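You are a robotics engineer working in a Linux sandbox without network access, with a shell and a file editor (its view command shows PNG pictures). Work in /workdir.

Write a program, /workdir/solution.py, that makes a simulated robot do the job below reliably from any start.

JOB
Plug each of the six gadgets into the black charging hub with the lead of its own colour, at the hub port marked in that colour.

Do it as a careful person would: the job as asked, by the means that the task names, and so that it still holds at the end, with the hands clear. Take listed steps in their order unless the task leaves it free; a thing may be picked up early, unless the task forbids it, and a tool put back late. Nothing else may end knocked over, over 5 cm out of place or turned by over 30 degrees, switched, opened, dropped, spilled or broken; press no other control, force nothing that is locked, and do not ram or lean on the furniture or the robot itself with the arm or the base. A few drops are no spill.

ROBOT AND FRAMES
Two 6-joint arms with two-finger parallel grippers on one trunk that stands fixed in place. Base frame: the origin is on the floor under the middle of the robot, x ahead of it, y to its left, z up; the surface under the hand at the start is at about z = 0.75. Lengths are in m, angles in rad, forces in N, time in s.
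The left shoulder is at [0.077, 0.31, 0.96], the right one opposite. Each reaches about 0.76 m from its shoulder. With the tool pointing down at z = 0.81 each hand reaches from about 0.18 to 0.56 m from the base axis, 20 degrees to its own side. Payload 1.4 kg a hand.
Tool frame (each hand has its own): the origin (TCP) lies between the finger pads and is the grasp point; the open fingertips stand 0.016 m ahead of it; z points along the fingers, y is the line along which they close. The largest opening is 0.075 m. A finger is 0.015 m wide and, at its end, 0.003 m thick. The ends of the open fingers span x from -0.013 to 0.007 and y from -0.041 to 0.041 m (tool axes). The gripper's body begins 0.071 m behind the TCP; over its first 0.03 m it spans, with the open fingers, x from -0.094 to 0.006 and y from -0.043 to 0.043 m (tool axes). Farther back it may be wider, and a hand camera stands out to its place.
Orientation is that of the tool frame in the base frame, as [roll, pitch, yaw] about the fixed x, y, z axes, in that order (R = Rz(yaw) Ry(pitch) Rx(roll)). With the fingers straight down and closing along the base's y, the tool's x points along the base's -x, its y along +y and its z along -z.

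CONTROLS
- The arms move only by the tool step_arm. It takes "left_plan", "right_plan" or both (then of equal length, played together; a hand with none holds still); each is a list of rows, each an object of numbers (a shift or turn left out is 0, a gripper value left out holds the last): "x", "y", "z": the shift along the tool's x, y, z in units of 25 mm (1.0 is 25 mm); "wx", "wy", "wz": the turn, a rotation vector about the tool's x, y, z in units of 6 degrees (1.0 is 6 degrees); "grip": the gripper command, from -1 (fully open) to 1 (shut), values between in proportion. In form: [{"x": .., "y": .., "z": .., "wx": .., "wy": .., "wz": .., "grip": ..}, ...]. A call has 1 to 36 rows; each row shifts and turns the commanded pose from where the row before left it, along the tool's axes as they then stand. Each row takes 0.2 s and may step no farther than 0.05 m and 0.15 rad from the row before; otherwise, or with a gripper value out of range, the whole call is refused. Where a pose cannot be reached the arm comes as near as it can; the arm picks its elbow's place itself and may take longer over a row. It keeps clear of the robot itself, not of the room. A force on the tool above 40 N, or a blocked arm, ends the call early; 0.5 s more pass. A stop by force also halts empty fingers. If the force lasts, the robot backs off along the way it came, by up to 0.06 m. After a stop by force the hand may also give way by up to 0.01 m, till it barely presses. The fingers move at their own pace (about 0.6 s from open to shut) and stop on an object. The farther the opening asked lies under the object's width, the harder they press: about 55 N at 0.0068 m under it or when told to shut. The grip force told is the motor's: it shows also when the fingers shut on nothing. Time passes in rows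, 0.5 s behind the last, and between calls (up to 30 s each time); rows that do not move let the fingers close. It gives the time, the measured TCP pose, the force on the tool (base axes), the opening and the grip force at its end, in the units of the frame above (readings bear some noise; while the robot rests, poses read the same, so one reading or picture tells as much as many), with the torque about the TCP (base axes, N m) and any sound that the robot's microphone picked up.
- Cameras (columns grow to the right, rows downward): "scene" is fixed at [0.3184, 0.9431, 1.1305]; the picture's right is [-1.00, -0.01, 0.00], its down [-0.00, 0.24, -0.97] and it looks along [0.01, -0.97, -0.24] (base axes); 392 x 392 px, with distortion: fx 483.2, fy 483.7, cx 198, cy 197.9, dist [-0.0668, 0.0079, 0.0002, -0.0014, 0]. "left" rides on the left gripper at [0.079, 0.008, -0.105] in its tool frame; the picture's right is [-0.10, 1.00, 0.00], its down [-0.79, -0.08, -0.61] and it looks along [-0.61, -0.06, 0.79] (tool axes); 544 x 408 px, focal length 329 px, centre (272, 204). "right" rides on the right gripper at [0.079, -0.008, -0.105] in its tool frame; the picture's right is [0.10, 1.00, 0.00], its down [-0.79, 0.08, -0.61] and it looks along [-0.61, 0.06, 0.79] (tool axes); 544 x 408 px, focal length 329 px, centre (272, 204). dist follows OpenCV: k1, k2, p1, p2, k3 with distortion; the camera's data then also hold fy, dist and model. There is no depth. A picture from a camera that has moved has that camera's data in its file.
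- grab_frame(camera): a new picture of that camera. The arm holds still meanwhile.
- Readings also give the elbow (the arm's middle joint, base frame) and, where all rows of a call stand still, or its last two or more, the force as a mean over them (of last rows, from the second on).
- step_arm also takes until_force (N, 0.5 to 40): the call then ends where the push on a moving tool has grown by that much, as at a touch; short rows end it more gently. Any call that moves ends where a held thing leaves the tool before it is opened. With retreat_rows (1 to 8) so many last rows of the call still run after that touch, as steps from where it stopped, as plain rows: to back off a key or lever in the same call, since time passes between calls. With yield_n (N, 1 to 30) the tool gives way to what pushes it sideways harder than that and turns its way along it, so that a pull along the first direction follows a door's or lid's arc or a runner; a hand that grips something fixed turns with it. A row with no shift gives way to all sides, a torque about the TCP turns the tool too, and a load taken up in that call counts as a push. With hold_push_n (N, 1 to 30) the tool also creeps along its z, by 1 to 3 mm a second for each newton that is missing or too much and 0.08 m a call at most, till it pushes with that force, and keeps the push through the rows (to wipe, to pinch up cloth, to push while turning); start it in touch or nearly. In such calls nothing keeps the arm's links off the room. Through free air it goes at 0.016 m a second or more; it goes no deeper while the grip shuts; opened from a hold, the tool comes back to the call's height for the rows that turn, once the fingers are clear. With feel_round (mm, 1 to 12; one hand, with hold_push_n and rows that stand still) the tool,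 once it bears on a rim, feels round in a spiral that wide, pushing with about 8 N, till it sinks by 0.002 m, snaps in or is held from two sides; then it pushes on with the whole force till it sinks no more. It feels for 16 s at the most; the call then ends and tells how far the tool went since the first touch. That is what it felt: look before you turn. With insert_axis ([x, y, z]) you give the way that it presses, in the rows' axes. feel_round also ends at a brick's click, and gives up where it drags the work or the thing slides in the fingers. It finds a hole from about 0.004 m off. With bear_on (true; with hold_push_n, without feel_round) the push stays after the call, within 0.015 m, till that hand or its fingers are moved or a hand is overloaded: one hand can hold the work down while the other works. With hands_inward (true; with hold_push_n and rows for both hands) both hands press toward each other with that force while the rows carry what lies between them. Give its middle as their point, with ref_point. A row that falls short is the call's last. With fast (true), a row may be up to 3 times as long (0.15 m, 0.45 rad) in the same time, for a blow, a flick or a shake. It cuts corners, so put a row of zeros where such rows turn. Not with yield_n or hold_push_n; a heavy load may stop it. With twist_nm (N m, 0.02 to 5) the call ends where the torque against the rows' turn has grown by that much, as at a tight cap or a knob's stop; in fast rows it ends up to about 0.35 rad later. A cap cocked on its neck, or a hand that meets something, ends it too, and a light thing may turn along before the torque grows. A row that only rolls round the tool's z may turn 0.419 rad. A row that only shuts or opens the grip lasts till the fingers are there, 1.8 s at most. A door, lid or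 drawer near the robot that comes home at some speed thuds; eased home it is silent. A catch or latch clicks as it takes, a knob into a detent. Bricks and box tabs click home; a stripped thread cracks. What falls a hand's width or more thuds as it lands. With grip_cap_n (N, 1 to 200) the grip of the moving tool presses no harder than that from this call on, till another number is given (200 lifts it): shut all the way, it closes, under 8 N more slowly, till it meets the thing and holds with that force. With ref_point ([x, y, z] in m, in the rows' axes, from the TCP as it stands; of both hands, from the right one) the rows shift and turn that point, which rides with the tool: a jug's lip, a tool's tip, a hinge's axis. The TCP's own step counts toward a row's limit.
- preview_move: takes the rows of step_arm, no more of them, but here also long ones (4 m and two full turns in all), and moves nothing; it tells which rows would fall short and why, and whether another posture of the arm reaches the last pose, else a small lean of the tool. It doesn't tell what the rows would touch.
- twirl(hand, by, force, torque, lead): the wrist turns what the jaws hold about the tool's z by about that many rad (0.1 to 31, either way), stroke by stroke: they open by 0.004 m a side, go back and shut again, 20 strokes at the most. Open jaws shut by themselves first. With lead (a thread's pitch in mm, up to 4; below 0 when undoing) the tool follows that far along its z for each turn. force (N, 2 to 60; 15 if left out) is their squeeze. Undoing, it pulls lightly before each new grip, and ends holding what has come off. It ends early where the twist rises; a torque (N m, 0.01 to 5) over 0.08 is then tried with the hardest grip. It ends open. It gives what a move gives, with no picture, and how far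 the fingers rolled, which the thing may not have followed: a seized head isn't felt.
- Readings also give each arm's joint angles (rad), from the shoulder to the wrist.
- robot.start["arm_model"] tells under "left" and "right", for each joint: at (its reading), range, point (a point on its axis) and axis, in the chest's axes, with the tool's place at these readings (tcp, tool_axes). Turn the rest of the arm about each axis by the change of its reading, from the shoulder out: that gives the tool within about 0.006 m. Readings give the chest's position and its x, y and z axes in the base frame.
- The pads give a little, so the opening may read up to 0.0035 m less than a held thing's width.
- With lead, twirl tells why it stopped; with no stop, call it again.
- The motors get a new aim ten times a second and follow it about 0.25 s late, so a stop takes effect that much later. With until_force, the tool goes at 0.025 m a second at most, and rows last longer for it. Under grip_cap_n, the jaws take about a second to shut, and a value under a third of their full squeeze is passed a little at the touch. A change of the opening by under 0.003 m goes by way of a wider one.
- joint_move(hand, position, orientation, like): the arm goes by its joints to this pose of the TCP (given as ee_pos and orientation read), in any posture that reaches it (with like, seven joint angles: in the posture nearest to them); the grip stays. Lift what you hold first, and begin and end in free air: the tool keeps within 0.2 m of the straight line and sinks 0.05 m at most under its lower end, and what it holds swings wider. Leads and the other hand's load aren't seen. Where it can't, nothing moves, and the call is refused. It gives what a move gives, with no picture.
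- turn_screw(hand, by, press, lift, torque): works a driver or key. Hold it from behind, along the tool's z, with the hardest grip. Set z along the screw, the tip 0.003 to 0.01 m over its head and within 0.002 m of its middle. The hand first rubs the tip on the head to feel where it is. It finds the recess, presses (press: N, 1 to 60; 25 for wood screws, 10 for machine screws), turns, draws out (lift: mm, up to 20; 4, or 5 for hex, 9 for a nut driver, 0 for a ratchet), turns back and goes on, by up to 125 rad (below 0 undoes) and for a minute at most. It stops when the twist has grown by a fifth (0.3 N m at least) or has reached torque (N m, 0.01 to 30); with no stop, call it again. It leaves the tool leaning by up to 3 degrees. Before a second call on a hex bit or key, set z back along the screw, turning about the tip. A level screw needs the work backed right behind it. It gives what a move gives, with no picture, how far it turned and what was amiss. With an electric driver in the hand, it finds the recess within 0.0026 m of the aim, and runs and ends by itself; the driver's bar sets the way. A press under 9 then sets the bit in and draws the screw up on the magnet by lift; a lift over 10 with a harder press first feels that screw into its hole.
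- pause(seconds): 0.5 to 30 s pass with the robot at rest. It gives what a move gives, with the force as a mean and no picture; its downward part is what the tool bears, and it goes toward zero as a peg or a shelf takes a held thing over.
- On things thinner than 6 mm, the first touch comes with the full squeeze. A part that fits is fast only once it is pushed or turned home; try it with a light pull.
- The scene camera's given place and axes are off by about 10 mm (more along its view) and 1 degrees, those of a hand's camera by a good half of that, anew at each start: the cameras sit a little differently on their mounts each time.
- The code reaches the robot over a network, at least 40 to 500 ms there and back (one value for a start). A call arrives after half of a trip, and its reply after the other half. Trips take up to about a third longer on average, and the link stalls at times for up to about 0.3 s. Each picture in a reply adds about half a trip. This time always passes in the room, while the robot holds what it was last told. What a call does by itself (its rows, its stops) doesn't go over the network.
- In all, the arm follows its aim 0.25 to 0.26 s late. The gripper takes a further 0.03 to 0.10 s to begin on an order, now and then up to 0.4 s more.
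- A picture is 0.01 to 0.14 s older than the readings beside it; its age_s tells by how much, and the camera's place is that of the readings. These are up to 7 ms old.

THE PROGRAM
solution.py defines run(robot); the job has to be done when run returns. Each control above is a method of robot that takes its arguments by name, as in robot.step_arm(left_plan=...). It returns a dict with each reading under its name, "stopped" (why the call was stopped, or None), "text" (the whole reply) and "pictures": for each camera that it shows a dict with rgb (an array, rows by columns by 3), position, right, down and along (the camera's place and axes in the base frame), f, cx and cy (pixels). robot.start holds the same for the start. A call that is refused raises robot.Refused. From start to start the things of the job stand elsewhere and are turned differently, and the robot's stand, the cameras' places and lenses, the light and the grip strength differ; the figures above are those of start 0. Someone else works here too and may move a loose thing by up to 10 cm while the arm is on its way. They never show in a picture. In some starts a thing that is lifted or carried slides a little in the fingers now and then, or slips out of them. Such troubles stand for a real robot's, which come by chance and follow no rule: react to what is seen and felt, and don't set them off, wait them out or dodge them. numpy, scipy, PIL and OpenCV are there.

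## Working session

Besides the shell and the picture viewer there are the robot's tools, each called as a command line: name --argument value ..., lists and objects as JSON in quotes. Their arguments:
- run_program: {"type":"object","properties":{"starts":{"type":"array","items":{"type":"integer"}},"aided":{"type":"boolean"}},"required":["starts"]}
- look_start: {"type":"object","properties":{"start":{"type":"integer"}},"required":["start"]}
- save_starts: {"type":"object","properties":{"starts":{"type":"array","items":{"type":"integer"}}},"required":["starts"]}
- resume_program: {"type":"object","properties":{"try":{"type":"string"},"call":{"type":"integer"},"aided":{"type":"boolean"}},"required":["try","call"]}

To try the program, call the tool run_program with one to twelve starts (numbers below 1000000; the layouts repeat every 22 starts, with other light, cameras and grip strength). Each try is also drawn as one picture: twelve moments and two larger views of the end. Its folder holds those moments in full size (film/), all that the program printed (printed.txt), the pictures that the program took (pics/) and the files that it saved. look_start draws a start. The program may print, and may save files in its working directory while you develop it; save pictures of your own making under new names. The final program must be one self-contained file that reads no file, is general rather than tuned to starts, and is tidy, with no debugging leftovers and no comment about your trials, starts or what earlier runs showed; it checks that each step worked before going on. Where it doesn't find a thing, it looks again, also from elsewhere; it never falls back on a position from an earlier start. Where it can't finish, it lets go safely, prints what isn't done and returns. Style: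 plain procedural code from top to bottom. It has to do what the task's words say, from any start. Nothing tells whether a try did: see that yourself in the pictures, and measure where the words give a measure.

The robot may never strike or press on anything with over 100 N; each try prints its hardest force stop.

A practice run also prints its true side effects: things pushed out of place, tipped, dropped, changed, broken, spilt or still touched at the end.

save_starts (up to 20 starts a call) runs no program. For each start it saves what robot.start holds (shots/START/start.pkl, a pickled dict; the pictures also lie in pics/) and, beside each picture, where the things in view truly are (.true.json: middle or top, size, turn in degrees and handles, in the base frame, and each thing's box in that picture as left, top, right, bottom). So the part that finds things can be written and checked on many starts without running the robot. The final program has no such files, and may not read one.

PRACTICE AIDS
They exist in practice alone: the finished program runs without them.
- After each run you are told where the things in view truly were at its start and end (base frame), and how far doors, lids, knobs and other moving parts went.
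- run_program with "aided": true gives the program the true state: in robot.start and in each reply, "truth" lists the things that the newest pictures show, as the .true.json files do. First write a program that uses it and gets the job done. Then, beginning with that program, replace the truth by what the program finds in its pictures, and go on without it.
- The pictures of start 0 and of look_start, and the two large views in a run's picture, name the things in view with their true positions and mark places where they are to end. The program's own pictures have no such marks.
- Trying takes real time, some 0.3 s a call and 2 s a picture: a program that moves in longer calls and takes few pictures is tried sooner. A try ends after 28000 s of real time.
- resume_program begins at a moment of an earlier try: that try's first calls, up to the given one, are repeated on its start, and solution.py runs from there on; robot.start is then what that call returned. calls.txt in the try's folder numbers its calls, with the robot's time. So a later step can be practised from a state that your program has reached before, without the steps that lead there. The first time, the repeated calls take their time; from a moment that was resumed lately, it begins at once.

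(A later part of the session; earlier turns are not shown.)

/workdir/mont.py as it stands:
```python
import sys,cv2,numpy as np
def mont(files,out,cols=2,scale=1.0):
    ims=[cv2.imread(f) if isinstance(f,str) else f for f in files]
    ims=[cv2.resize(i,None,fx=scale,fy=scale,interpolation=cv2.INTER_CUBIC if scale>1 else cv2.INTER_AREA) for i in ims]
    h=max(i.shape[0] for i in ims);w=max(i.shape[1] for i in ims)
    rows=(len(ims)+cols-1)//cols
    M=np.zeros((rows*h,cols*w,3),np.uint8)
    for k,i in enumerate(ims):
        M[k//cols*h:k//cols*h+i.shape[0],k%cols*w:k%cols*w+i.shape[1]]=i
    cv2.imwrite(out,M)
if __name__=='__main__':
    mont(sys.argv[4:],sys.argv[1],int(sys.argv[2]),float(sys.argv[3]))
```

```bash
cd /workdir; python3 -c "
import pickle,json
names=set()
for i in range(24):
    s=pickle.load(open(f'shots/{i}/start.pkl','rb'))
    T={}
    for c in ['scene','right','left']:
        d=json.load(open(f'shots/{i}/pics/000_{c}.true.json'))
        for e in d['things']: T[e['name']]=e; names.add(e['name'])
    P=sorted([(e['centre'][1],n,e) for n,e in T.items() if 'plug' in n],key=lambda a:a[0])
    print(i,s['left_ee_pos'],s['right_ee_pos'],s['chest position'],s['pictures']['right']['f'],s['pictures']['left']['f'])
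    print('   ',' '.join(f'{n.split()[0][0]}{n.split()[1][0]}({e[\"centre\"][0]:.3f},{y:.3f})' for y,n,e in P),P[0][2]['yaw'],P[0][2]['centre'][2])
    print('   ',[ (n.split()[0],e['size']) for y,n,e in P if 'small' in n])
print(names)
"
```

```text
0 [0.2695, 0.4551, 1.0123] [0.2905, -0.1639, 1.0133] [0.0002, -0.0, 0.9602] 329.3 329.3
    ru(0.454,-0.316) rs(0.453,-0.266) bu(0.452,-0.096) bs(0.452,-0.046) ys(0.450,0.014) yu(0.451,0.064) ps(0.450,0.124) pu(0.450,0.174) gu(0.449,0.234) gs(0.449,0.284) -89.0 0.768
    [('red', [0.012, 0.009, 0.04]), ('blue', [0.012, 0.009, 0.042]), ('yellow', [0.012, 0.009, 0.04]), ('purple', [0.012, 0.009, 0.042]), ('green', [0.012, 0.009, 0.042])]
1 [0.2839, 0.4318, 1.0115] [0.326, -0.224, 1.0132] [0.0001, 0.0002, 0.9601] 329.3 329.3
    ru(0.427,-0.356) rs(0.424,-0.306) bu(0.421,-0.136) bs(0.420,-0.086) ys(0.417,-0.026) yu(0.417,0.024) ps(0.416,0.084) pu(0.415,0.134) gu(0.413,0.194) gs(0.412,0.244) -89.0 0.768
    [('red', [0.012, 0.009, 0.04]), ('blue', [0.012, 0.009, 0.042]), ('yellow', [0.012, 0.009, 0.04]), ('purple', [0.012, 0.009, 0.042]), ('green', [0.012, 0.009, 0.042])]
2 [0.2628, 0.0779, 1.0133] [0.3179, -0.2334, 1.0132] [-0.0001, -0.0001, 0.9601] 329.3 329.3
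    ru(0.426,-0.366) rs(0.423,-0.316) bu(0.418,-0.146) bs(0.417,-0.096) ys(0.413,-0.036) yu(0.413,0.014) ps(0.411,0.074) pu(0.409,0.124) gu(0.407,0.184) gs(0.406,0.233) -88.0 0.768
    [('red', [0.012, 0.009, 0.04]), ('blue', [0.012, 0.009, 0.042]), ('yellow', [0.012, 0.009, 0.04]), ('purple', [0.012, 0.009, 0.042]), ('green', [0.012, 0.009, 0.042])]
3 [0.3191, 0.2343, 1.013] [0.288, -0.4183, 1.0106] [-0.0001, 0.0003, 0.9601] 329.3 329.3
    ru(0.479,-0.204) rs(0.477,-0.154) bu(0.477,0.016) bs(0.477,0.066) ys(0.476,0.126) yu(0.476,0.176) ps(0.476,0.236) pu(0.476,0.286) gu(0.475,0.346) gs(0.475,0.396) -90.0 0.768
    [('red', [0.012, 0.009, 0.04]), ('blue', [0.012, 0.009, 0.042]), ('yellow', [0.012, 0.009, 0.04]), ('purple', [0.012, 0.009, 0.042]), ('green', [0.012, 0.009, 0.042])]
4 [0.3001, 0.1498, 1.0131] [0.3058, -0.1358, 1.0129] [-0.0, -0.0, 0.9599] 329.3 329.3
    ru(0.459,-0.261) rs(0.456,-0.211) bu(0.453,-0.041) bs(0.453,0.009) ys(0.450,0.069) yu(0.450,0.119) ps(0.449,0.179) pu(0.447,0.229) gu(0.446,0.289) gs(0.445,0.339) -89.0 0.768
    [('red', [0.012, 0.009, 0.04]), ('blue', [0.012, 0.009, 0.042]), ('yellow', [0.012, 0.009, 0.04]), ('purple', [0.012, 0.009, 0.042]), ('green', [0.012, 0.009, 0.042])]
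5 [0.2694, 0.4534, 1.0107] [0.3035, -0.142, 1.0123] [-0.0002, -0.0001, 0.96] 329.3 329.3
    ru(0.408,-0.315) rs(0.407,-0.266) bu(0.407,-0.096) bs(0.408,-0.046) ys(0.406,0.014) yu(0.407,0.064) ps(0.407,0.124) pu(0.407,0.174) gu(0.407,0.234) gs(0.407,0.284) -90.0 0.768
    [('red', [0.012, 0.009, 0.04]), ('blue', [0.012, 0.009, 0.042]), ('yellow', [0.012, 0.009, 0.04]), ('purple', [0.012, 0.009, 0.042]), ('green', [0.012, 0.009, 0.042])]
6 [0.3253, 0.2261, 1.0131] [0.2904, -0.4226, 1.0115] [-0.0, -0.0001, 0.9599] 329.3 329.3
    ru(0.426,-0.218) rs(0.424,-0.168) bu(0.424,0.002) bs(0.424,0.052) ys(0.422,0.112) yu(0.423,0.162) ps(0.423,0.222) pu(0.422,0.272) gu(0.422,0.332) gs(0.422,0.382) -90.0 0.768
    [('red', [0.012, 0.009, 0.04]), ('blue', [0.012, 0.009, 0.042]), ('yellow', [0.012, 0.009, 0.04]), ('purple', [0.012, 0.009, 0.042]), ('green', [0.012, 0.009, 0.042])]
7 [0.2862, 0.43, 1.0109] [0.313, -0.2402, 1.0131] [-0.0002, -0.0, 0.96] 329.3 329.3
    ru(0.408,-0.361) rs(0.407,-0.311) bu(0.407,-0.141) bs(0.407,-0.091) ys(0.406,-0.031) yu(0.407,0.019) ps(0.407,0.079) pu(0.406,0.129) gu(0.406,0.189) gs(0.406,0.239) -90.0 0.768
    [('red', [0.012, 0.009, 0.04]), ('blue', [0.012, 0.009, 0.042]), ('yellow', [0.012, 0.009, 0.04]), ('purple', [0.012, 0.009, 0.042]), ('green', [0.012, 0.009, 0.042])]
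8 [0.3249, 0.2271, 1.013] [0.2686, -0.0531, 1.0133] [-0.0002, 0.0, 0.9601] 329.3 329.3
    ru(0.404,-0.213) rs(0.406,-0.163) bu(0.419,0.007) bs(0.423,0.056) ys(0.425,0.116) yu(0.430,0.166) ps(0.434,0.226) pu(0.438,0.276) gu(0.442,0.336) gs(0.445,0.386) -94.0 0.768
    [('red', [0.012, 0.009, 0.04]), ('blue', [0.012, 0.009, 0.042]), ('yellow', [0.012, 0.009, 0.04]), ('purple', [0.012, 0.009, 0.042]), ('green', [0.012, 0.009, 0.042])]
9 [0.3044, 0.2516, 1.0131] [0.2637, -0.0689, 1.0129] [-0.0001, -0.0, 0.9599] 329.3 329.3
    ru(0.463,-0.204) rs(0.460,-0.154) bu(0.457,0.016) bs(0.456,0.066) ys(0.454,0.126) yu(0.454,0.176) ps(0.452,0.236) pu(0.451,0.286) gu(0.450,0.346) gs(0.449,0.396) -89.0 0.768
    [('red', [0.012, 0.009, 0.04]), ('blue', [0.012, 0.009, 0.042]), ('yellow', [0.012, 0.009, 0.04]), ('purple', [0.012, 0.009, 0.042]), ('green', [0.012, 0.009, 0.042])]
10 [0.3053, 0.2515, 1.0129] [0.2909, -0.4169, 1.0113] [0.0, 0.0001, 0.96] 329.3 329.3
    ru(0.404,-0.204) rs(0.406,-0.154) bu(0.417,0.015) bs(0.420,0.065) ys(0.422,0.125) yu(0.426,0.175) ps(0.430,0.235) pu(0.433,0.285) gu(0.436,0.345) gs(0.440,0.395) -93.0 0.768
    [('red', [0.012, 0.009, 0.04]), ('blue', [0.012, 0.009, 0.042]), ('yellow', [0.012, 0.009, 0.04]), ('purple', [0.012, 0.009, 0.042]), ('green', [0.012, 0.009, 0.042])]
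11 [0.3241, 0.2281, 1.0131] [0.2707, -0.0316, 1.0123] [-0.0, 0.0, 0.9601] 329.3 329.3
    ru(0.465,-0.201) rs(0.463,-0.151) bu(0.460,0.019) bs(0.459,0.068) ys(0.456,0.128) yu(0.456,0.178) ps(0.455,0.238) pu(0.454,0.288) gu(0.452,0.348) gs(0.451,0.398) -89.0 0.768
    [('red', [0.012, 0.009, 0.04]), ('blue', [0.012, 0.009, 0.042]), ('yellow', [0.012, 0.009, 0.04]), ('purple', [0.012, 0.009, 0.042]), ('green', [0.012, 0.009, 0.042])]
12 [0.2838, 0.4313, 1.0113] [0.3213, -0.2292, 1.013] [-0.0002, -0.0001, 0.96] 329.3 329.3
    ru(0.430,-0.357) rs(0.426,-0.307) bu(0.416,-0.138) bs(0.413,-0.088) ys(0.408,-0.028) yu(0.406,0.022) ps(0.402,0.082) pu(0.399,0.132) gu(0.395,0.192) gs(0.392,0.242) -86.0 0.768
    [('red', [0.012, 0.009, 0.04]), ('blue', [0.012, 0.009, 0.042]), ('yellow', [0.012, 0.009, 0.04]), ('purple', [0.012, 0.009, 0.042]), ('green', [0.012, 0.009, 0.042])]
13 [0.3066, 0.2478, 1.013] [0.2704, -0.039, 1.0138] [-0.0001, -0.0001, 0.9601] 329.3 329.3
    ru(0.413,-0.166) rs(0.415,-0.116) bu(0.425,0.054) bs(0.428,0.104) ys(0.429,0.164) yu(0.433,0.214) ps(0.437,0.274) pu(0.439,0.324) gu(0.442,0.383) gs(0.445,0.433) -93.0 0.768
    [('red', [0.012, 0.009, 0.04]), ('blue', [0.012, 0.009, 0.042]), ('yellow', [0.012, 0.009, 0.04]), ('purple', [0.012, 0.009, 0.042]), ('green', [0.012, 0.009, 0.042])]
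14 [0.3127, 0.243, 1.0129] [0.2693, -0.0533, 1.0132] [0.0001, 0.0, 0.96] 329.3 329.3
    ru(0.421,-0.209) rs(0.419,-0.159) bu(0.416,0.011) bs(0.415,0.061) ys(0.412,0.120) yu(0.412,0.170) ps(0.411,0.230) pu(0.410,0.280) gu(0.408,0.340) gs(0.407,0.390) -89.0 0.768
    [('red', [0.012, 0.009, 0.04]), ('blue', [0.012, 0.009, 0.042]), ('yellow', [0.012, 0.009, 0.04]), ('purple', [0.012, 0.009, 0.042]), ('green', [0.012, 0.009, 0.042])]
15 [0.2827, 0.4346, 1.0101] [0.3246, -0.2291, 1.0128] [-0.0, 0.0001, 0.9601] 329.3 329.3
    ru(0.469,-0.358) rs(0.470,-0.308) bu(0.479,-0.138) bs(0.481,-0.088) ys(0.482,-0.028) yu(0.486,0.022) ps(0.489,0.082) pu(0.491,0.132) gu(0.493,0.192) gs(0.496,0.242) -93.0 0.768
    [('red', [0.012, 0.009, 0.04]), ('blue', [0.012, 0.009, 0.042]), ('yellow', [0.012, 0.009, 0.04]), ('purple', [0.012, 0.009, 0.042]), ('green', [0.012, 0.009, 0.042])]
16 [0.3063, 0.2458, 1.0133] [0.2705, -0.0269, 1.0118] [-0.0, 0.0, 0.96] 329.3 329.3
    ru(0.396,-0.161) rs(0.397,-0.111) bu(0.407,0.059) bs(0.410,0.109) ys(0.412,0.169) yu(0.416,0.219) ps(0.419,0.279) pu(0.421,0.329) gu(0.424,0.389) gs(0.427,0.439) -93.0 0.768
    [('red', [0.012, 0.009, 0.04]), ('blue', [0.012, 0.009, 0.042]), ('yellow', [0.012, 0.009, 0.04]), ('purple', [0.012, 0.009, 0.042]), ('green', [0.012, 0.009, 0.042])]
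17 [0.2961, 0.1499, 1.0128] [0.272, -0.4489, 1.0113] [-0.0001, -0.0001, 0.9601] 329.3 329.3
    ru(0.480,-0.267) rs(0.479,-0.217) bu(0.479,-0.047) bs(0.479,0.003) ys(0.477,0.063) yu(0.478,0.113) ps(0.478,0.173) pu(0.477,0.223) gu(0.477,0.283) gs(0.476,0.333) -90.0 0.768
    [('red', [0.012, 0.009, 0.04]), ('blue', [0.012, 0.009, 0.042]), ('yellow', [0.012, 0.009, 0.04]), ('purple', [0.012, 0.009, 0.042]), ('green', [0.012, 0.009, 0.042])]
18 [0.2664, 0.4562, 1.0111] [0.2564, -0.4671, 1.0109] [0.0001, -0.0, 0.9601] 329.3 329.3
    ru(0.407,-0.302) rs(0.406,-0.252) bu(0.406,-0.082) bs(0.406,-0.032) ys(0.404,0.028) yu(0.405,0.078) ps(0.404,0.138) pu(0.404,0.188) gu(0.403,0.248) gs(0.403,0.298) -90.0 0.768
    [('red', [0.012, 0.009, 0.04]), ('blue', [0.012, 0.009, 0.042]), ('yellow', [0.012, 0.009, 0.04]), ('purple', [0.012, 0.009, 0.042]), ('green', [0.012, 0.009, 0.042])]
19 [0.2508, 0.4797, 1.012] [0.2731, -0.4467, 1.0107] [-0.0001, 0.0002, 0.96] 329.3 329.3
    ru(0.468,-0.259) rs(0.467,-0.209) bu(0.470,-0.039) bs(0.470,0.011) ys(0.469,0.071) yu(0.471,0.121) ps(0.472,0.181) pu(0.472,0.231) gu(0.472,0.291) gs(0.473,0.341) -90.0 0.768
    [('red', [0.012, 0.009, 0.04]), ('blue', [0.012, 0.009, 0.042]), ('yellow', [0.012, 0.009, 0.04]), ('purple', [0.012, 0.009, 0.042]), ('green', [0.012, 0.009, 0.042])]
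20 [0.3007, 0.144, 1.0134] [0.2887, -0.168, 1.0128] [-0.0, 0.0001, 0.9598] 329.3 329.3
    ru(0.440,-0.315) rs(0.435,-0.265) bu(0.427,-0.095) bs(0.425,-0.045) ys(0.420,0.015) yu(0.418,0.065) ps(0.415,0.125) pu(0.412,0.175) gu(0.409,0.234) gs(0.406,0.284) -87.0 0.768
    [('red', [0.012, 0.009, 0.04]), ('blue', [0.012, 0.009, 0.042]), ('yellow', [0.012, 0.009, 0.04]), ('purple', [0.012, 0.009, 0.042]), ('green', [0.012, 0.009, 0.042])]
21 [0.2855, 0.4317, 1.0102] [0.2907, -0.1613, 1.0128] [0.0001, -0.0001, 0.96] 329.3 329.3
    ru(0.480,-0.367) rs(0.477,-0.317) bu(0.473,-0.147) bs(0.471,-0.097) ys(0.468,-0.037) yu(0.468,0.013) ps(0.466,0.073) pu(0.464,0.123) gu(0.463,0.183) gs(0.461,0.233) -88.0 0.768
    [('red', [0.012, 0.009, 0.04]), ('blue', [0.012, 0.009, 0.042]), ('yellow', [0.012, 0.009, 0.04]), ('purple', [0.012, 0.009, 0.042]), ('green', [0.012, 0.009, 0.042])]
22 [0.269, 0.4547, 1.0121] [0.2955, -0.158, 1.013] [-0.0, 0.0, 0.9599] 329.3 329.3
    ru(0.454,-0.316) rs(0.453,-0.266) bu(0.452,-0.096) bs(0.452,-0.046) ys(0.450,0.014) yu(0.451,0.064) ps(0.450,0.124) pu(0.450,0.174) gu(0.449,0.234) gs(0.449,0.284) -89.0 0.768
    [('red', [0.012, 0.009, 0.04]), ('blue', [0.012, 0.009, 0.042]), ('yellow', [0.012, 0.009, 0.04]), ('purple', [0.012, 0.009, 0.042]), ('green', [0.012, 0.009, 0.042])]
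23 [0.2706, 0.0469, 1.0136] [0.3176, -0.2356, 1.0131] [0.0002, 0.0001, 0.9599] 329.3 329.3
    ru(0.427,-0.356) rs(0.424,-0.306) bu(0.421,-0.136) bs(0.420,-0.086) ys(0.417,-0.026) yu(0.417,0.024) ps(0.416,0.084) pu(0.415,0.134) gu(0.413,0.194) gs(0.412,0.244) -89.0 0.768
    [('red', [0.012, 0.009, 0.04]), ('blue', [0.012, 0.009, 0.042]), ('yellow', [0.012, 0.009, 0.04]), ('purple', [0.012, 0.009, 0.042]), ('green', [0.012, 0.009, 0.042])]
{'red usb plug', 'green small plug', 'blue usb plug', 'green lead', 'red small plug', 'purple small plug', 'blue small plug', 'yellow lead', 'purple lead', 'yellow small plug', 'purple usb plug', 'white lead', 'red lead', 'blue lead', 'green usb plug', 'yellow usb plug'}
```

```bash
cd /workdir; cat > lib0.py <<'E'
import numpy as np, cv2, time, pickle, os
from scipy.spatial.transform import Rotation as Rot
np.set_printoptions(precision=4, suppress=True, linewidth=200)
S = {}
LOG = []
def note(r):
    S['r'] = r
    return r
def pose(h):
    r = S['r']
    return np.array(r[h+'_ee_pos']), Rot.from_euler('xyz', r[h+'_orientation']).as_matrix()
def tool(yaw=0, tilt=0, roll=0):
    return (Rot.from_euler('z', yaw, degrees=True)*Rot.from_euler('x', roll, degrees=True)*Rot.from_euler('y', -tilt, degrees=True)).as_matrix() @ np.diag([-1., 1, -1])
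def rows(p0, R0, p1, R1, step=0.03, turn=0.12, grip=None, n=None):
    rv = Rot.from_matrix(R0.T @ R1).as_rotvec()
    n = n or max(1, int(np.ceil(max(np.linalg.norm(p1-p0)/step, np.linalg.norm(rv)/turn))))
    out = []
    for k in range(n):
        R = R0 @ Rot.from_rotvec(rv*k/n).as_matrix()
        d = R.T @ (p1-p0)/n/0.025
        w = np.degrees(rv/n)/6
        row = dict(x=d[0], y=d[1], z=d[2], wx=w[0], wy=w[1], wz=w[2])
        if grip is not None: row['grip'] = grip
        out.append({a: float(b) for a, b in row.items()})
    return out
def show(h, tag=''):
    r = S['r']
    print(tag, 't', r['clock'], 'p', r[h+'_ee_pos'], 'o', r[h+'_orientation'], 'F', r[h+'_contact_force'], 'w', r[h+'_grip_width'], r[h+'_gripper_force'], r['stopped'])
def go(robot, h, p, R, grip=None, **kw):
    p0, R0 = pose(h)
    t = time.time()
    r = note(robot.step_arm(**{h+'_plan': rows(p0, R0, np.array(p), R, grip=grip)}, **kw))
    show(h, f'go {np.array(p)} {time.time()-t:.2f}s')
    return r
def snap(robot, h, tag=''):
    t = time.time()
    r = robot.grab_frame(camera=h)
    LOG.append((tag, h, r, {k: v for k, v in S['r'].items() if k != 'pictures'}))
    return r
def dump():
    pickle.dump(LOG, open('log.pkl', 'wb'))
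E
cat lib0.py > solution.py; cat >> solution.py <<'E'
def run(robot):
    note(robot.start)
    print(os.getcwd(), os.listdir('.'))
    print([t['name'] for t in robot.start['truth']])
    h='right'
    r=go(robot,h,[0.40,-0.1,0.92],tool(0,25))
    print(r['text']); print(r.keys(), r['pictures'].keys())
    for k in range(3):
        r=note(robot.step_arm(right_plan=[{}])); show(h,'zero')
    r=snap(robot,h); print(r['text']); print(r.keys()); print(r['truth'])
    for y in [-0.26,-0.18,-0.1,-0.02,0.06]:
        go(robot,h,[0.47,y,0.84],tool(0,25))
        r=snap(robot,h); print([t for t in r['truth'] if 'lead' not in t['name'] and 'plug' not in t['name']])
    go(robot,h,[0.44,-0.07,0.81],tool(0,0)); snap(robot,h)
    go(robot,h,[0.44,-0.18,0.81],tool(0,0)); snap(robot,h)
    go(robot,h,[0.44,-0.29,0.81],tool(0,0)); snap(robot,h)
    go(robot,h,[0.3,-0.35,1.0],tool(0,0))
    h='left'
    go(robot,h,[0.40,0.3,0.92],tool(0,25))
    for y in [0.28,0.2,0.12,-0.02]:
        go(robot,h,[0.47,y,0.84],tool(0,25))
        r=snap(robot,h); print([t for t in r['truth'] if 'lead' not in t['name'] and 'plug' not in t['name']])
    for y in [0.04,0.15,0.26]:
        go(robot,h,[0.44,y,0.81],tool(0,0)); snap(robot,h)
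    snap(robot,'scene')
    go(robot,h,[0.44,0.26,0.85],tool(0,0),grip=1); snap(robot,h)
    go(robot,h,[0.35,0.55,0.98],tool(0,0),grip=1); snap(robot,h);snap(robot,'scene')
    dump()
E
```

```text
(no output)
```

run_program --starts '[0]' --aided true

```text
start 0: the program ran to its end; ended at 42 s after 43 calls; force stops 0; side effects: none; picture: runs/004_start0/film.png
truly, at the start (base frame, m): blue lead middle [0.338, -0.072, 0.766]; blue usb plug middle [0.452, -0.096, 0.768], turned -89.0 degrees; blue small plug middle [0.452, -0.046, 0.768], turned -89.0 degrees; red lead middle [0.34, -0.293, 0.766]; red usb plug middle [0.454, -0.316, 0.768], turned -89.0 degrees; red small plug middle [0.453, -0.266, 0.768], turned -89.0 degrees; green lead middle [0.335, 0.257, 0.766]; green usb plug middle [0.449, 0.234, 0.768], turned -89.0 degrees; green small plug middle [0.449, 0.284, 0.768], turned -89.0 degrees; yellow lead middle [0.337, 0.037, 0.766]; yellow usb plug middle [0.451, 0.064, 0.768], turned -89.0 degrees; yellow small plug middle [0.45, 0.014, 0.768], turned -89.0 degrees; purple lead middle [0.335, 0.147, 0.766]; purple usb plug middle [0.45, 0.174, 0.768], turned -89.0 degrees; purple small plug middle [0.45, 0.124, 0.768], turned -89.0 degrees; white lead middle [0.339, -0.183, 0.766]
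truly, at the end (base frame, m): blue lead middle [0.338, -0.072, 0.766]; blue usb plug middle [0.452, -0.096, 0.768], turned -89.0 degrees; blue small plug middle [0.452, -0.046, 0.768], turned -89.0 degrees; red lead middle [0.34, -0.293, 0.766]; red usb plug middle [0.454, -0.316, 0.768], turned -89.0 degrees; red small plug middle [0.453, -0.266, 0.768], turned -89.0 degrees; green lead middle [0.335, 0.257, 0.766]; green usb plug middle [0.449, 0.234, 0.768], turned -89.0 degrees; green small plug middle [0.449, 0.284, 0.768], turned -89.0 degrees; yellow lead middle [0.337, 0.037, 0.766]; yellow usb plug middle [0.451, 0.064, 0.768], turned -89.0 degrees; yellow small plug middle [0.45, 0.014, 0.768], turned -89.0 degrees; purple lead middle [0.335, 0.147, 0.766]; purple usb plug middle [0.45, 0.174, 0.768], turned -89.0 degrees; purple small plug middle [0.45, 0.124, 0.768], turned -89.0 degrees; white lead middle [0.339, -0.183, 0.766]
: [0.339, -0.183, 0.766], 'corners': [[0.257, -0.169, 0.766], [0.258, -0.198, 0.766], [0.434, -0.207, 0.768], [0.434, -0.157, 0.768]], 'top_z': 0.768}]
go [ 0.47 -0.26  0.84] 1.32s t 7.0 p [0.4647, -0.2612, 0.8404] o [-3.137, 0.429, 3.138] F [0.0, 1.2, 0.7] w 0.075 0.1 None
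[]
go [ 0.47 -0.18  0.84] 1.08s t 8.6 p [0.4711, -0.179, 0.8409] o [3.138, 0.44, -3.135] F [-0.2, -0.1, 0.6] w 0.075 0.1 None
[]
go [ 0.47 -0.1   0.84] 0.84s t 10.2 p [0.4704, -0.099, 0.8379] o [3.14, 0.441, -3.14] F [-1.8, -1.5, -0.7] w 0.075 0.2 None
[]
go [ 0.47 -0.02  0.84] 0.83s t 11.8 p [0.4717, -0.0193, 0.8406] o [-3.14, 0.435, 3.138] F [-1.5, -1.5, 0.0] w 0.075 0.1 None
[]
go [0.47 0.06 0.84] 1.07s t 13.4 p [0.4688, 0.0596, 0.8405] o [3.136, 0.436, 3.136] F [-2.1, -2.6, -0.3] w 0.075 0.0 None
[]
go [ 0.44 -0.07  0.81] 1.63s t 15.4 p [0.4411, -0.0715, 0.8101] o [-3.129, 0.004, 3.138] F [-1.2, -0.1, 0.3] w 0.075 0.0 None
go [ 0.44 -0.18  0.81] 1.59s t 17.2 p [0.4379, -0.179, 0.806] o [-3.136, -0.023, -3.138] F [2.0, 1.0, -0.4] w 0.075 0.0 None
go [ 0.44 -0.29  0.81] 1.59s t 19.0 p [0.4414, -0.2908, 0.8099] o [3.136, -0.002, -3.139] F [-1.0, 0.1, -0.2] w 0.075 0.1 None
go [ 0.3  -0.35  1.  ] 2.13s t 21.9 p [0.298, -0.3502, 0.9971] o [3.14, 0.005, -3.138] F [0.0, -0.2, -0.2] w 0.075 0.0 None
go [0.4  0.3  0.92] 1.70s t 24.2 p [0.4002, 0.3008, 0.9232] o [-3.138, 0.433, -3.14] F [-0.1, 1.0, 0.0] w 0.075 0.1 None
go [0.47 0.28 0.84] 1.40s t 25.7 p [0.4664, 0.2804, 0.8389] o [-3.136, 0.427, 3.141] F [-1.8, 1.0, 0.2] w 0.075 0.2 None
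[]
go [0.47 0.2  0.84] 0.85s t 27.3 p [0.4736, 0.1991, 0.8391] o [-3.14, 0.45, 3.141] F [-1.7, 0.4, 0.1] w 0.075 0.1 None
[]
go [0.47 0.12 0.84] 0.80s t 28.9 p [0.4705, 0.119, 0.837] o [3.136, 0.439, -3.14] F [-1.4, -0.2, -0.5] w 0.075 0.1 None
[]
go [ 0.47 -0.02  0.84] 1.43s t 30.9 p [0.4703, -0.0196, 0.8422] o [3.142, 0.433, -3.14] F [-2.3, 2.2, 0.9] w 0.075 0.1 None
[]
go [0.44 0.04 0.81] 1.25s t 32.7 p [0.4402, 0.041, 0.8103] o [3.136, 0.0, -3.142] F [-2.7, 2.3, -0.3] w 0.075 0.0 None
go [0.44 0.15 0.81] 0.99s t 34.5 p [0.4388, 0.1501, 0.8065] o [3.13, -0.007, -3.14] F [1.9, -1.1, 0.5] w 0.075 0.1 None
go [0.44 0.26 0.81] 0.97s t 36.4 p [0.4394, 0.259, 0.8082] o [-3.135, -0.002, -3.14] F [2.6, 0.0, 0.1] w 0.075 0.0 None
go [0.44 0.26 0.85] 0.96s t 38.1 p [0.44, 0.2588, 0.8472] o [-3.133, 0.002, 3.136] F [2.0, -0.3, 0.2] w 0.0 37.3 None
go [0.35 0.55 0.98] 2.13s t 41.5 p [0.3491, 0.5518, 0.985] o [3.133, 0.005, 3.141] F [-3.3, -2.0, -2.3] w 0.0 37.2 None
```

```bash
cd /workdir; ls -R runs/004_start0; head -c 5000 runs/004_start0/printed.txt; cat runs/004_start0/calls.txt | head -20
```

```text
runs/004_start0:
calls.txt
film
film.png
log.pkl
pics
printed.txt
solution.py

runs/004_start0/film:
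00_0s.png
01_7s.png
02_12s.png
03_12s.png
04_17s.png
05_24s.png
06_31s.png
07_36s.png
08_37s.png
09_37s.png
10_42s.png
11_42s.png

runs/004_start0/pics:
000_left.json
000_left.png
000_right.json
000_right.png
000_scene.json
000_scene.png
005_right.json
005_right.png
008_right.json
008_right.png
010_right.json
010_right.png
012_right.json
012_right.png
014_right.json
014_right.png
017_right.json
017_right.png
019_right.json
019_right.png
022_right.json
022_right.png
024_right.json
024_right.png
029_left.json
029_left.png
031_left.json
031_left.png
033_left.json
033_left.png
036_left.json
036_left.png
038_left.json
038_left.png
040_left.json
040_left.png
043_left.json
043_left.png
044_scene.json
044_scene.png
046_left.json
046_left.png
048_left.json
048_left.png
049_scene.json
049_scene.png
/workdir/runs/004_start0 ['.link', 'solution.py', 'printed.txt', 'pics']
['blue lead', 'blue usb plug', 'blue small plug', 'red lead', 'red usb plug', 'red small plug', 'green lead', 'green usb plug', 'green small plug', 'yellow lead', 'yellow usb plug', 'yellow small plug', 'purple lead', 'purple usb plug', 'purple small plug', 'white lead']
go [ 0.4  -0.1   0.92] 1.37s t 1.8 p [0.4029, -0.1005, 0.9212] o [3.14, 0.442, 3.142] F [0.5, -0.1, 1.6] w 0.075 0.0 None
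clock: 1.8
left_ee_pos: [0.2695, 0.4552, 1.0123]
left_orientation: [3.117, 0.007, -3.14]
left_contact_force: [0.4, -1.1, -0.1]
left_moment: [0.02, -0.01, 0.0]
left_grip_width: 0.075
left_gripper_force: 0.1
left_joint angles: [-0.539, 0.086, 0.0, 1.606, 1.431, 1.588, -0.538]
left_elbow: [0.0972, 0.322, 1.223]
right_ee_pos: [0.4029, -0.1005, 0.9212]
right_orientation: [3.14, 0.442, 3.142]
right_contact_force: [0.5, -0.1, 1.6]
right_moment: [-0.01, 0.03, 0.03]
right_grip_width: 0.075
right_gripper_force: 0.0
right_joint angles: [0.569, 0.29, 0.0, 1.735, 0.735, 1.801, 0.524]
right_elbow: [0.141, -0.2481, 1.2128]
right joints allow a turn about the tool's z of: [1.571, -2.618]
chest position: [0.0002, -0.0, 0.9602]
chest axes: [[1.0, 0.0, 0.0], [0.0, 1.0, 0.0], [0.0, 0.0, 1.0]]
dict_keys(['stopped', 'text', 'clock', 'left_ee_pos', 'left_orientation', 'left_contact_force', 'left_moment', 'left_grip_width', 'left_gripper_force', 'left_joint angles', 'left_elbow', 'right_ee_pos', 'right_orientation', 'right_contact_force', 'right_moment', 'right_grip_width', 'right_gripper_force', 'right_joint angles', 'right_elbow', "right joints allow a turn about the tool's z of", 'chest position', 'chest axes', 'truth', 'pictures']) dict_keys([])
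zero t 2.7 p [0.4029, -0.1006, 0.9213] o [3.138, 0.442, 3.142] F [0.6, -0.4, 0.5] w 0.075 0.1 None
zero t 3.6 p [0.4029, -0.1006, 0.9213] o [3.138, 0.442, 3.142] F [1.0, 0.0, 0.5] w 0.075 0.0 None
zero t 4.5 p [0.4028, -0.1006, 0.9212] o [3.138, 0.442, 3.142] F [0.8, 0.5, 0.6] w 0.075 0.1 None
taken
dict_keys(['stopped', 'text', 'taken', 'truth', 'pictures'])
[{'name': 'blue lead', 'centre': [0.338, -0.072, 0.766], 'corners': [[0.262, -0.053, 0.766], [0.264, -0.091, 0.766], [0.433, -0.097, 0.768], [0.433, -0.047, 0.768]], 'top_z': 0.768}, {'name': 'blue usb plug', 'centre': [0.452, -0.096, 0.768], 'size': [0.016, 0.009, 0.042], 'yaw': -89.0, 'tilt': 90, 'foot_top_z': [0.764, 0.773]}, {'name': 'blue small plug', 'centre': [0.452, -0.046, 0.768], 'size': [0.012, 0.009, 0.042], 'yaw': -89.0, 'tilt': 90, 'foot_top_z': [0.764, 0.773]}, {'name': 'red lead', 'centre': [0.34, -0.293, 0.766], 'corners': [[0.262, -0.277, 0.766], [0.264, -0.314, 0.766], [0.435, -0.317, 0.768], [0.435, -0.267, 0.768]], 'top_z': 0.768}, {'name': 'red usb plug', 'centre': [0.454, -0.316, 0.768], 'size': [0.016, 0.009, 0.042], 'yaw': -89.0, 'tilt': 90, 'foot_top_z': [0.764, 0.773]}, {'name': 'red small plug', 'centre': [0.453, -0.266, 0.768], 'size': [0.012, 0.009, 0.04], 'yaw': -89.0, 'tilt': 90, 'foot_top_z': [0.764, 0.773]}, {'name': 'green lead', 'centre': [0.335, 0.257, 0.766], 'corners': [[0.259, 0.276, 0.766], [0.259, 0.237, 0.766], [0.43, 0.233, 0.768], [0.43, 0.283, 0.768]], 'top_z': 0.768}, {'name': 'green usb plug', 'centre': [0.449, 0.234, 0.768], 'size': [0.016, 0.009, 0.042], 'yaw': -89.0, 'tilt': 90, 'foot_top_z': [0.764, 0.773]}, {'name': 'green small plug', 'centre': [0.449, 0.284, 0.768], 'size': [0.012, 0.009, 0.042], 'yaw': -89.0, 'tilt': 90, 'foot_top_z': [0.764, 0.773]}, {'name':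 'yellow lead', 'centre': [0.337, 0.037, 0.766], 'corners': [[0.257, 0.055, 0.766], [0.256, 0.022, 0.766], [0.432, 0.013, 0.768], [0.432, 0.063, 0.768]], 'top_z': 0.768}, {'name': 'yellow usb plug', 'centre': [0.451, 0.064, 0.768], 'size': [0.016, 0.009, 0.042], 'yaw': -89.0, 'tilt': 90, 'foot_top_z': [0.764, 0.773]}, {'name': 'yellow small plug', 'centre': [0.45, 0.014, 0.768], 'size': [0.012, 0.009, 0.04], 'yaw': -89.0, 'tilt': 90, 'foot_top_z': [0.764, 0.773]}, {'name': 'purple lead', 'centre': [0.335, 0.147, 0.766], 'corners': [[0.256, 0.165, 0.766], [0.255, 0.132, 0.766], [0.431, 0.123, 0.768], [0.431, 0.173, 0.768]], 'top_z': 0.768}, {'name': 'purple usb plug', 'centre': [0.45, 0.174, 0.768], 'size': [0.016, 0.009, 0.042], 'yaw': -89.0, 'tilt': 90, 'foot_top_z': [0.764, 0.773]}, {'name': 'purple small plug', 'centre': [0.45, 0.124, 0.768], 'size': [0.012, 0.009, 0.042], 'yaw': -89.0, 'tilt': 90, 'foot_top_z': [0.764, 0.773]}, {'name': 'white lead', 'centre': [0.339, -0.183, 0.766], 'corners': [[0.257, -0.169, 0.766], [0.258, -0.198, 0.766], [0.434, -0.207, 0.768], [0.434, -0.157, 0.768]], 'top_z': 0.768}]
go [ 0.47 -0.26  0.84] 1.32s t 7.0 p [0.4647, -0.2612, 0.8404] o [-3.137, 0.429, 3.138] F [0.0, 1.2, 0.7] w 0.075 0.1 None
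[]
go [ 0.47 -0.18  0.84] 1.08s t 8.6 p [0.4711, -0.179, 0.8409] o [3.138, 0.44, -3.135] F [-0.2, -0.1, 0.6] w 0.075 0.1 None
[]
go [ 0.47 -0.1   0.84] 0.84s t 10.2 p [0.4704, -0.099, 0.8379] o [3.14, 0.441, -3.14] F [-1.8, -1.5, -0.7]1 1.8 s step_arm
2 2.7 s step_arm
3 3.6 s step_arm
4 4.5 s step_arm
5 4.8 s grab_frame
6 7.0 s step_arm
7 7.2 s grab_frame
8 8.6 s step_arm
9 8.8 s grab_frame
10 10.2 s step_arm
11 10.4 s grab_frame
12 11.8 s step_arm
13 12.0 s grab_frame
14 13.4 s step_arm
15 13.6 s grab_frame
16 15.4 s step_arm
17 15.6 s grab_frame
18 17.2 s step_arm
19 17.4 s grab_frame
20 19.0 s step_arm
```

View /workdir/runs/004_start0/film.png

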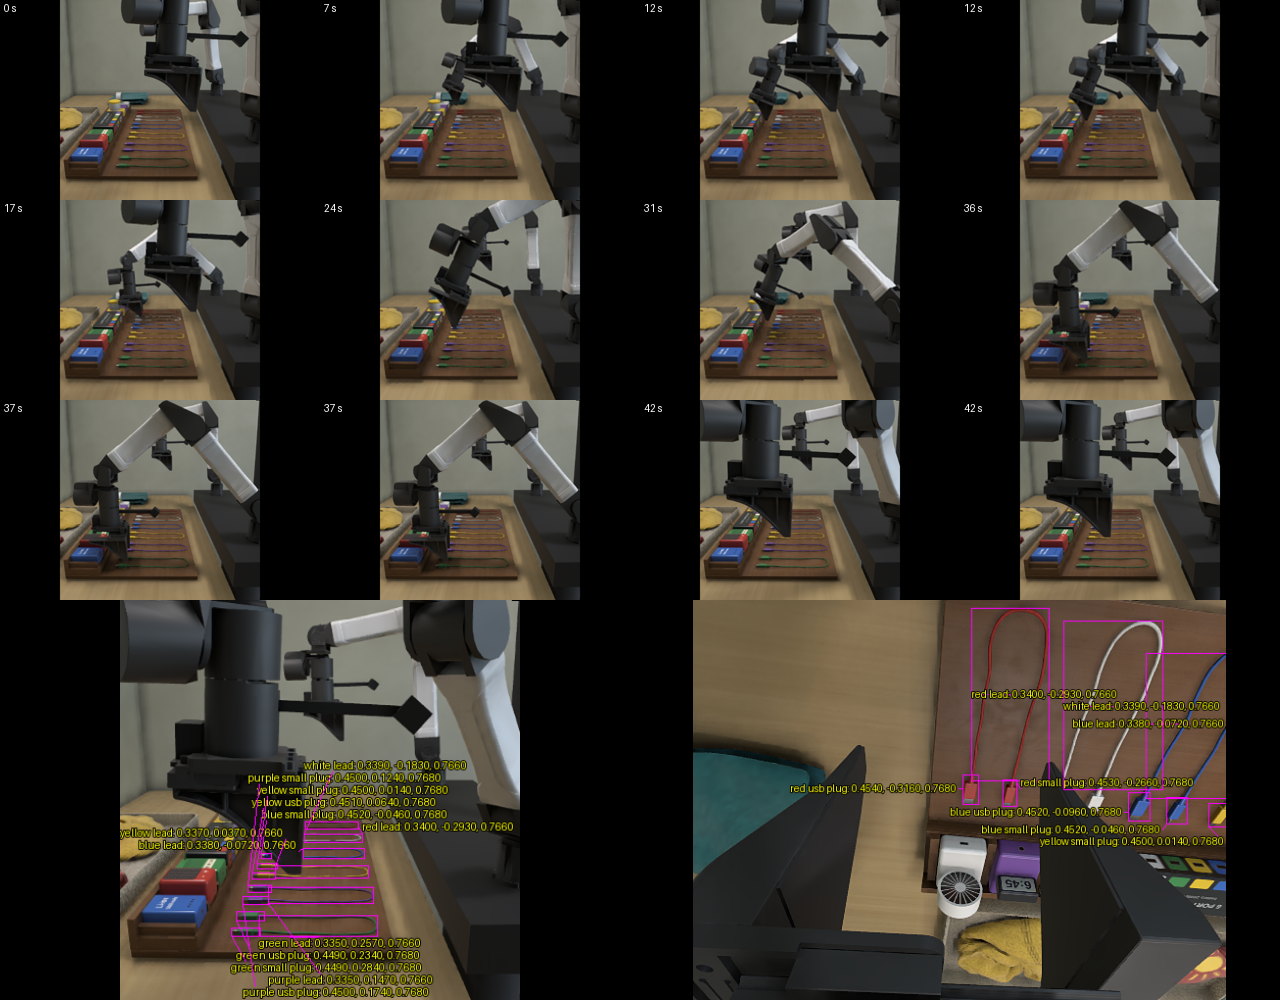

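```bash
cd /workdir; cat > mr.py <<'E'
import sys,cv2
from mont import mont
mont([cv2.imread(f)[::-1,::-1].copy() for f in sys.argv[4:]],sys.argv[1],int(sys.argv[2]),float(sys.argv[3]))
E
P=runs/004_start0/pics; python3 mr.py v/a.png 2 1.6 $P/{008,010,012,014}_right.png $P/{031,033}_left.png;  python3 mr.py v/b.png 2 1.6 $P/{019,022,024}_right.png $P/{040,043,046}_left.png
```

```text
(no output)
```

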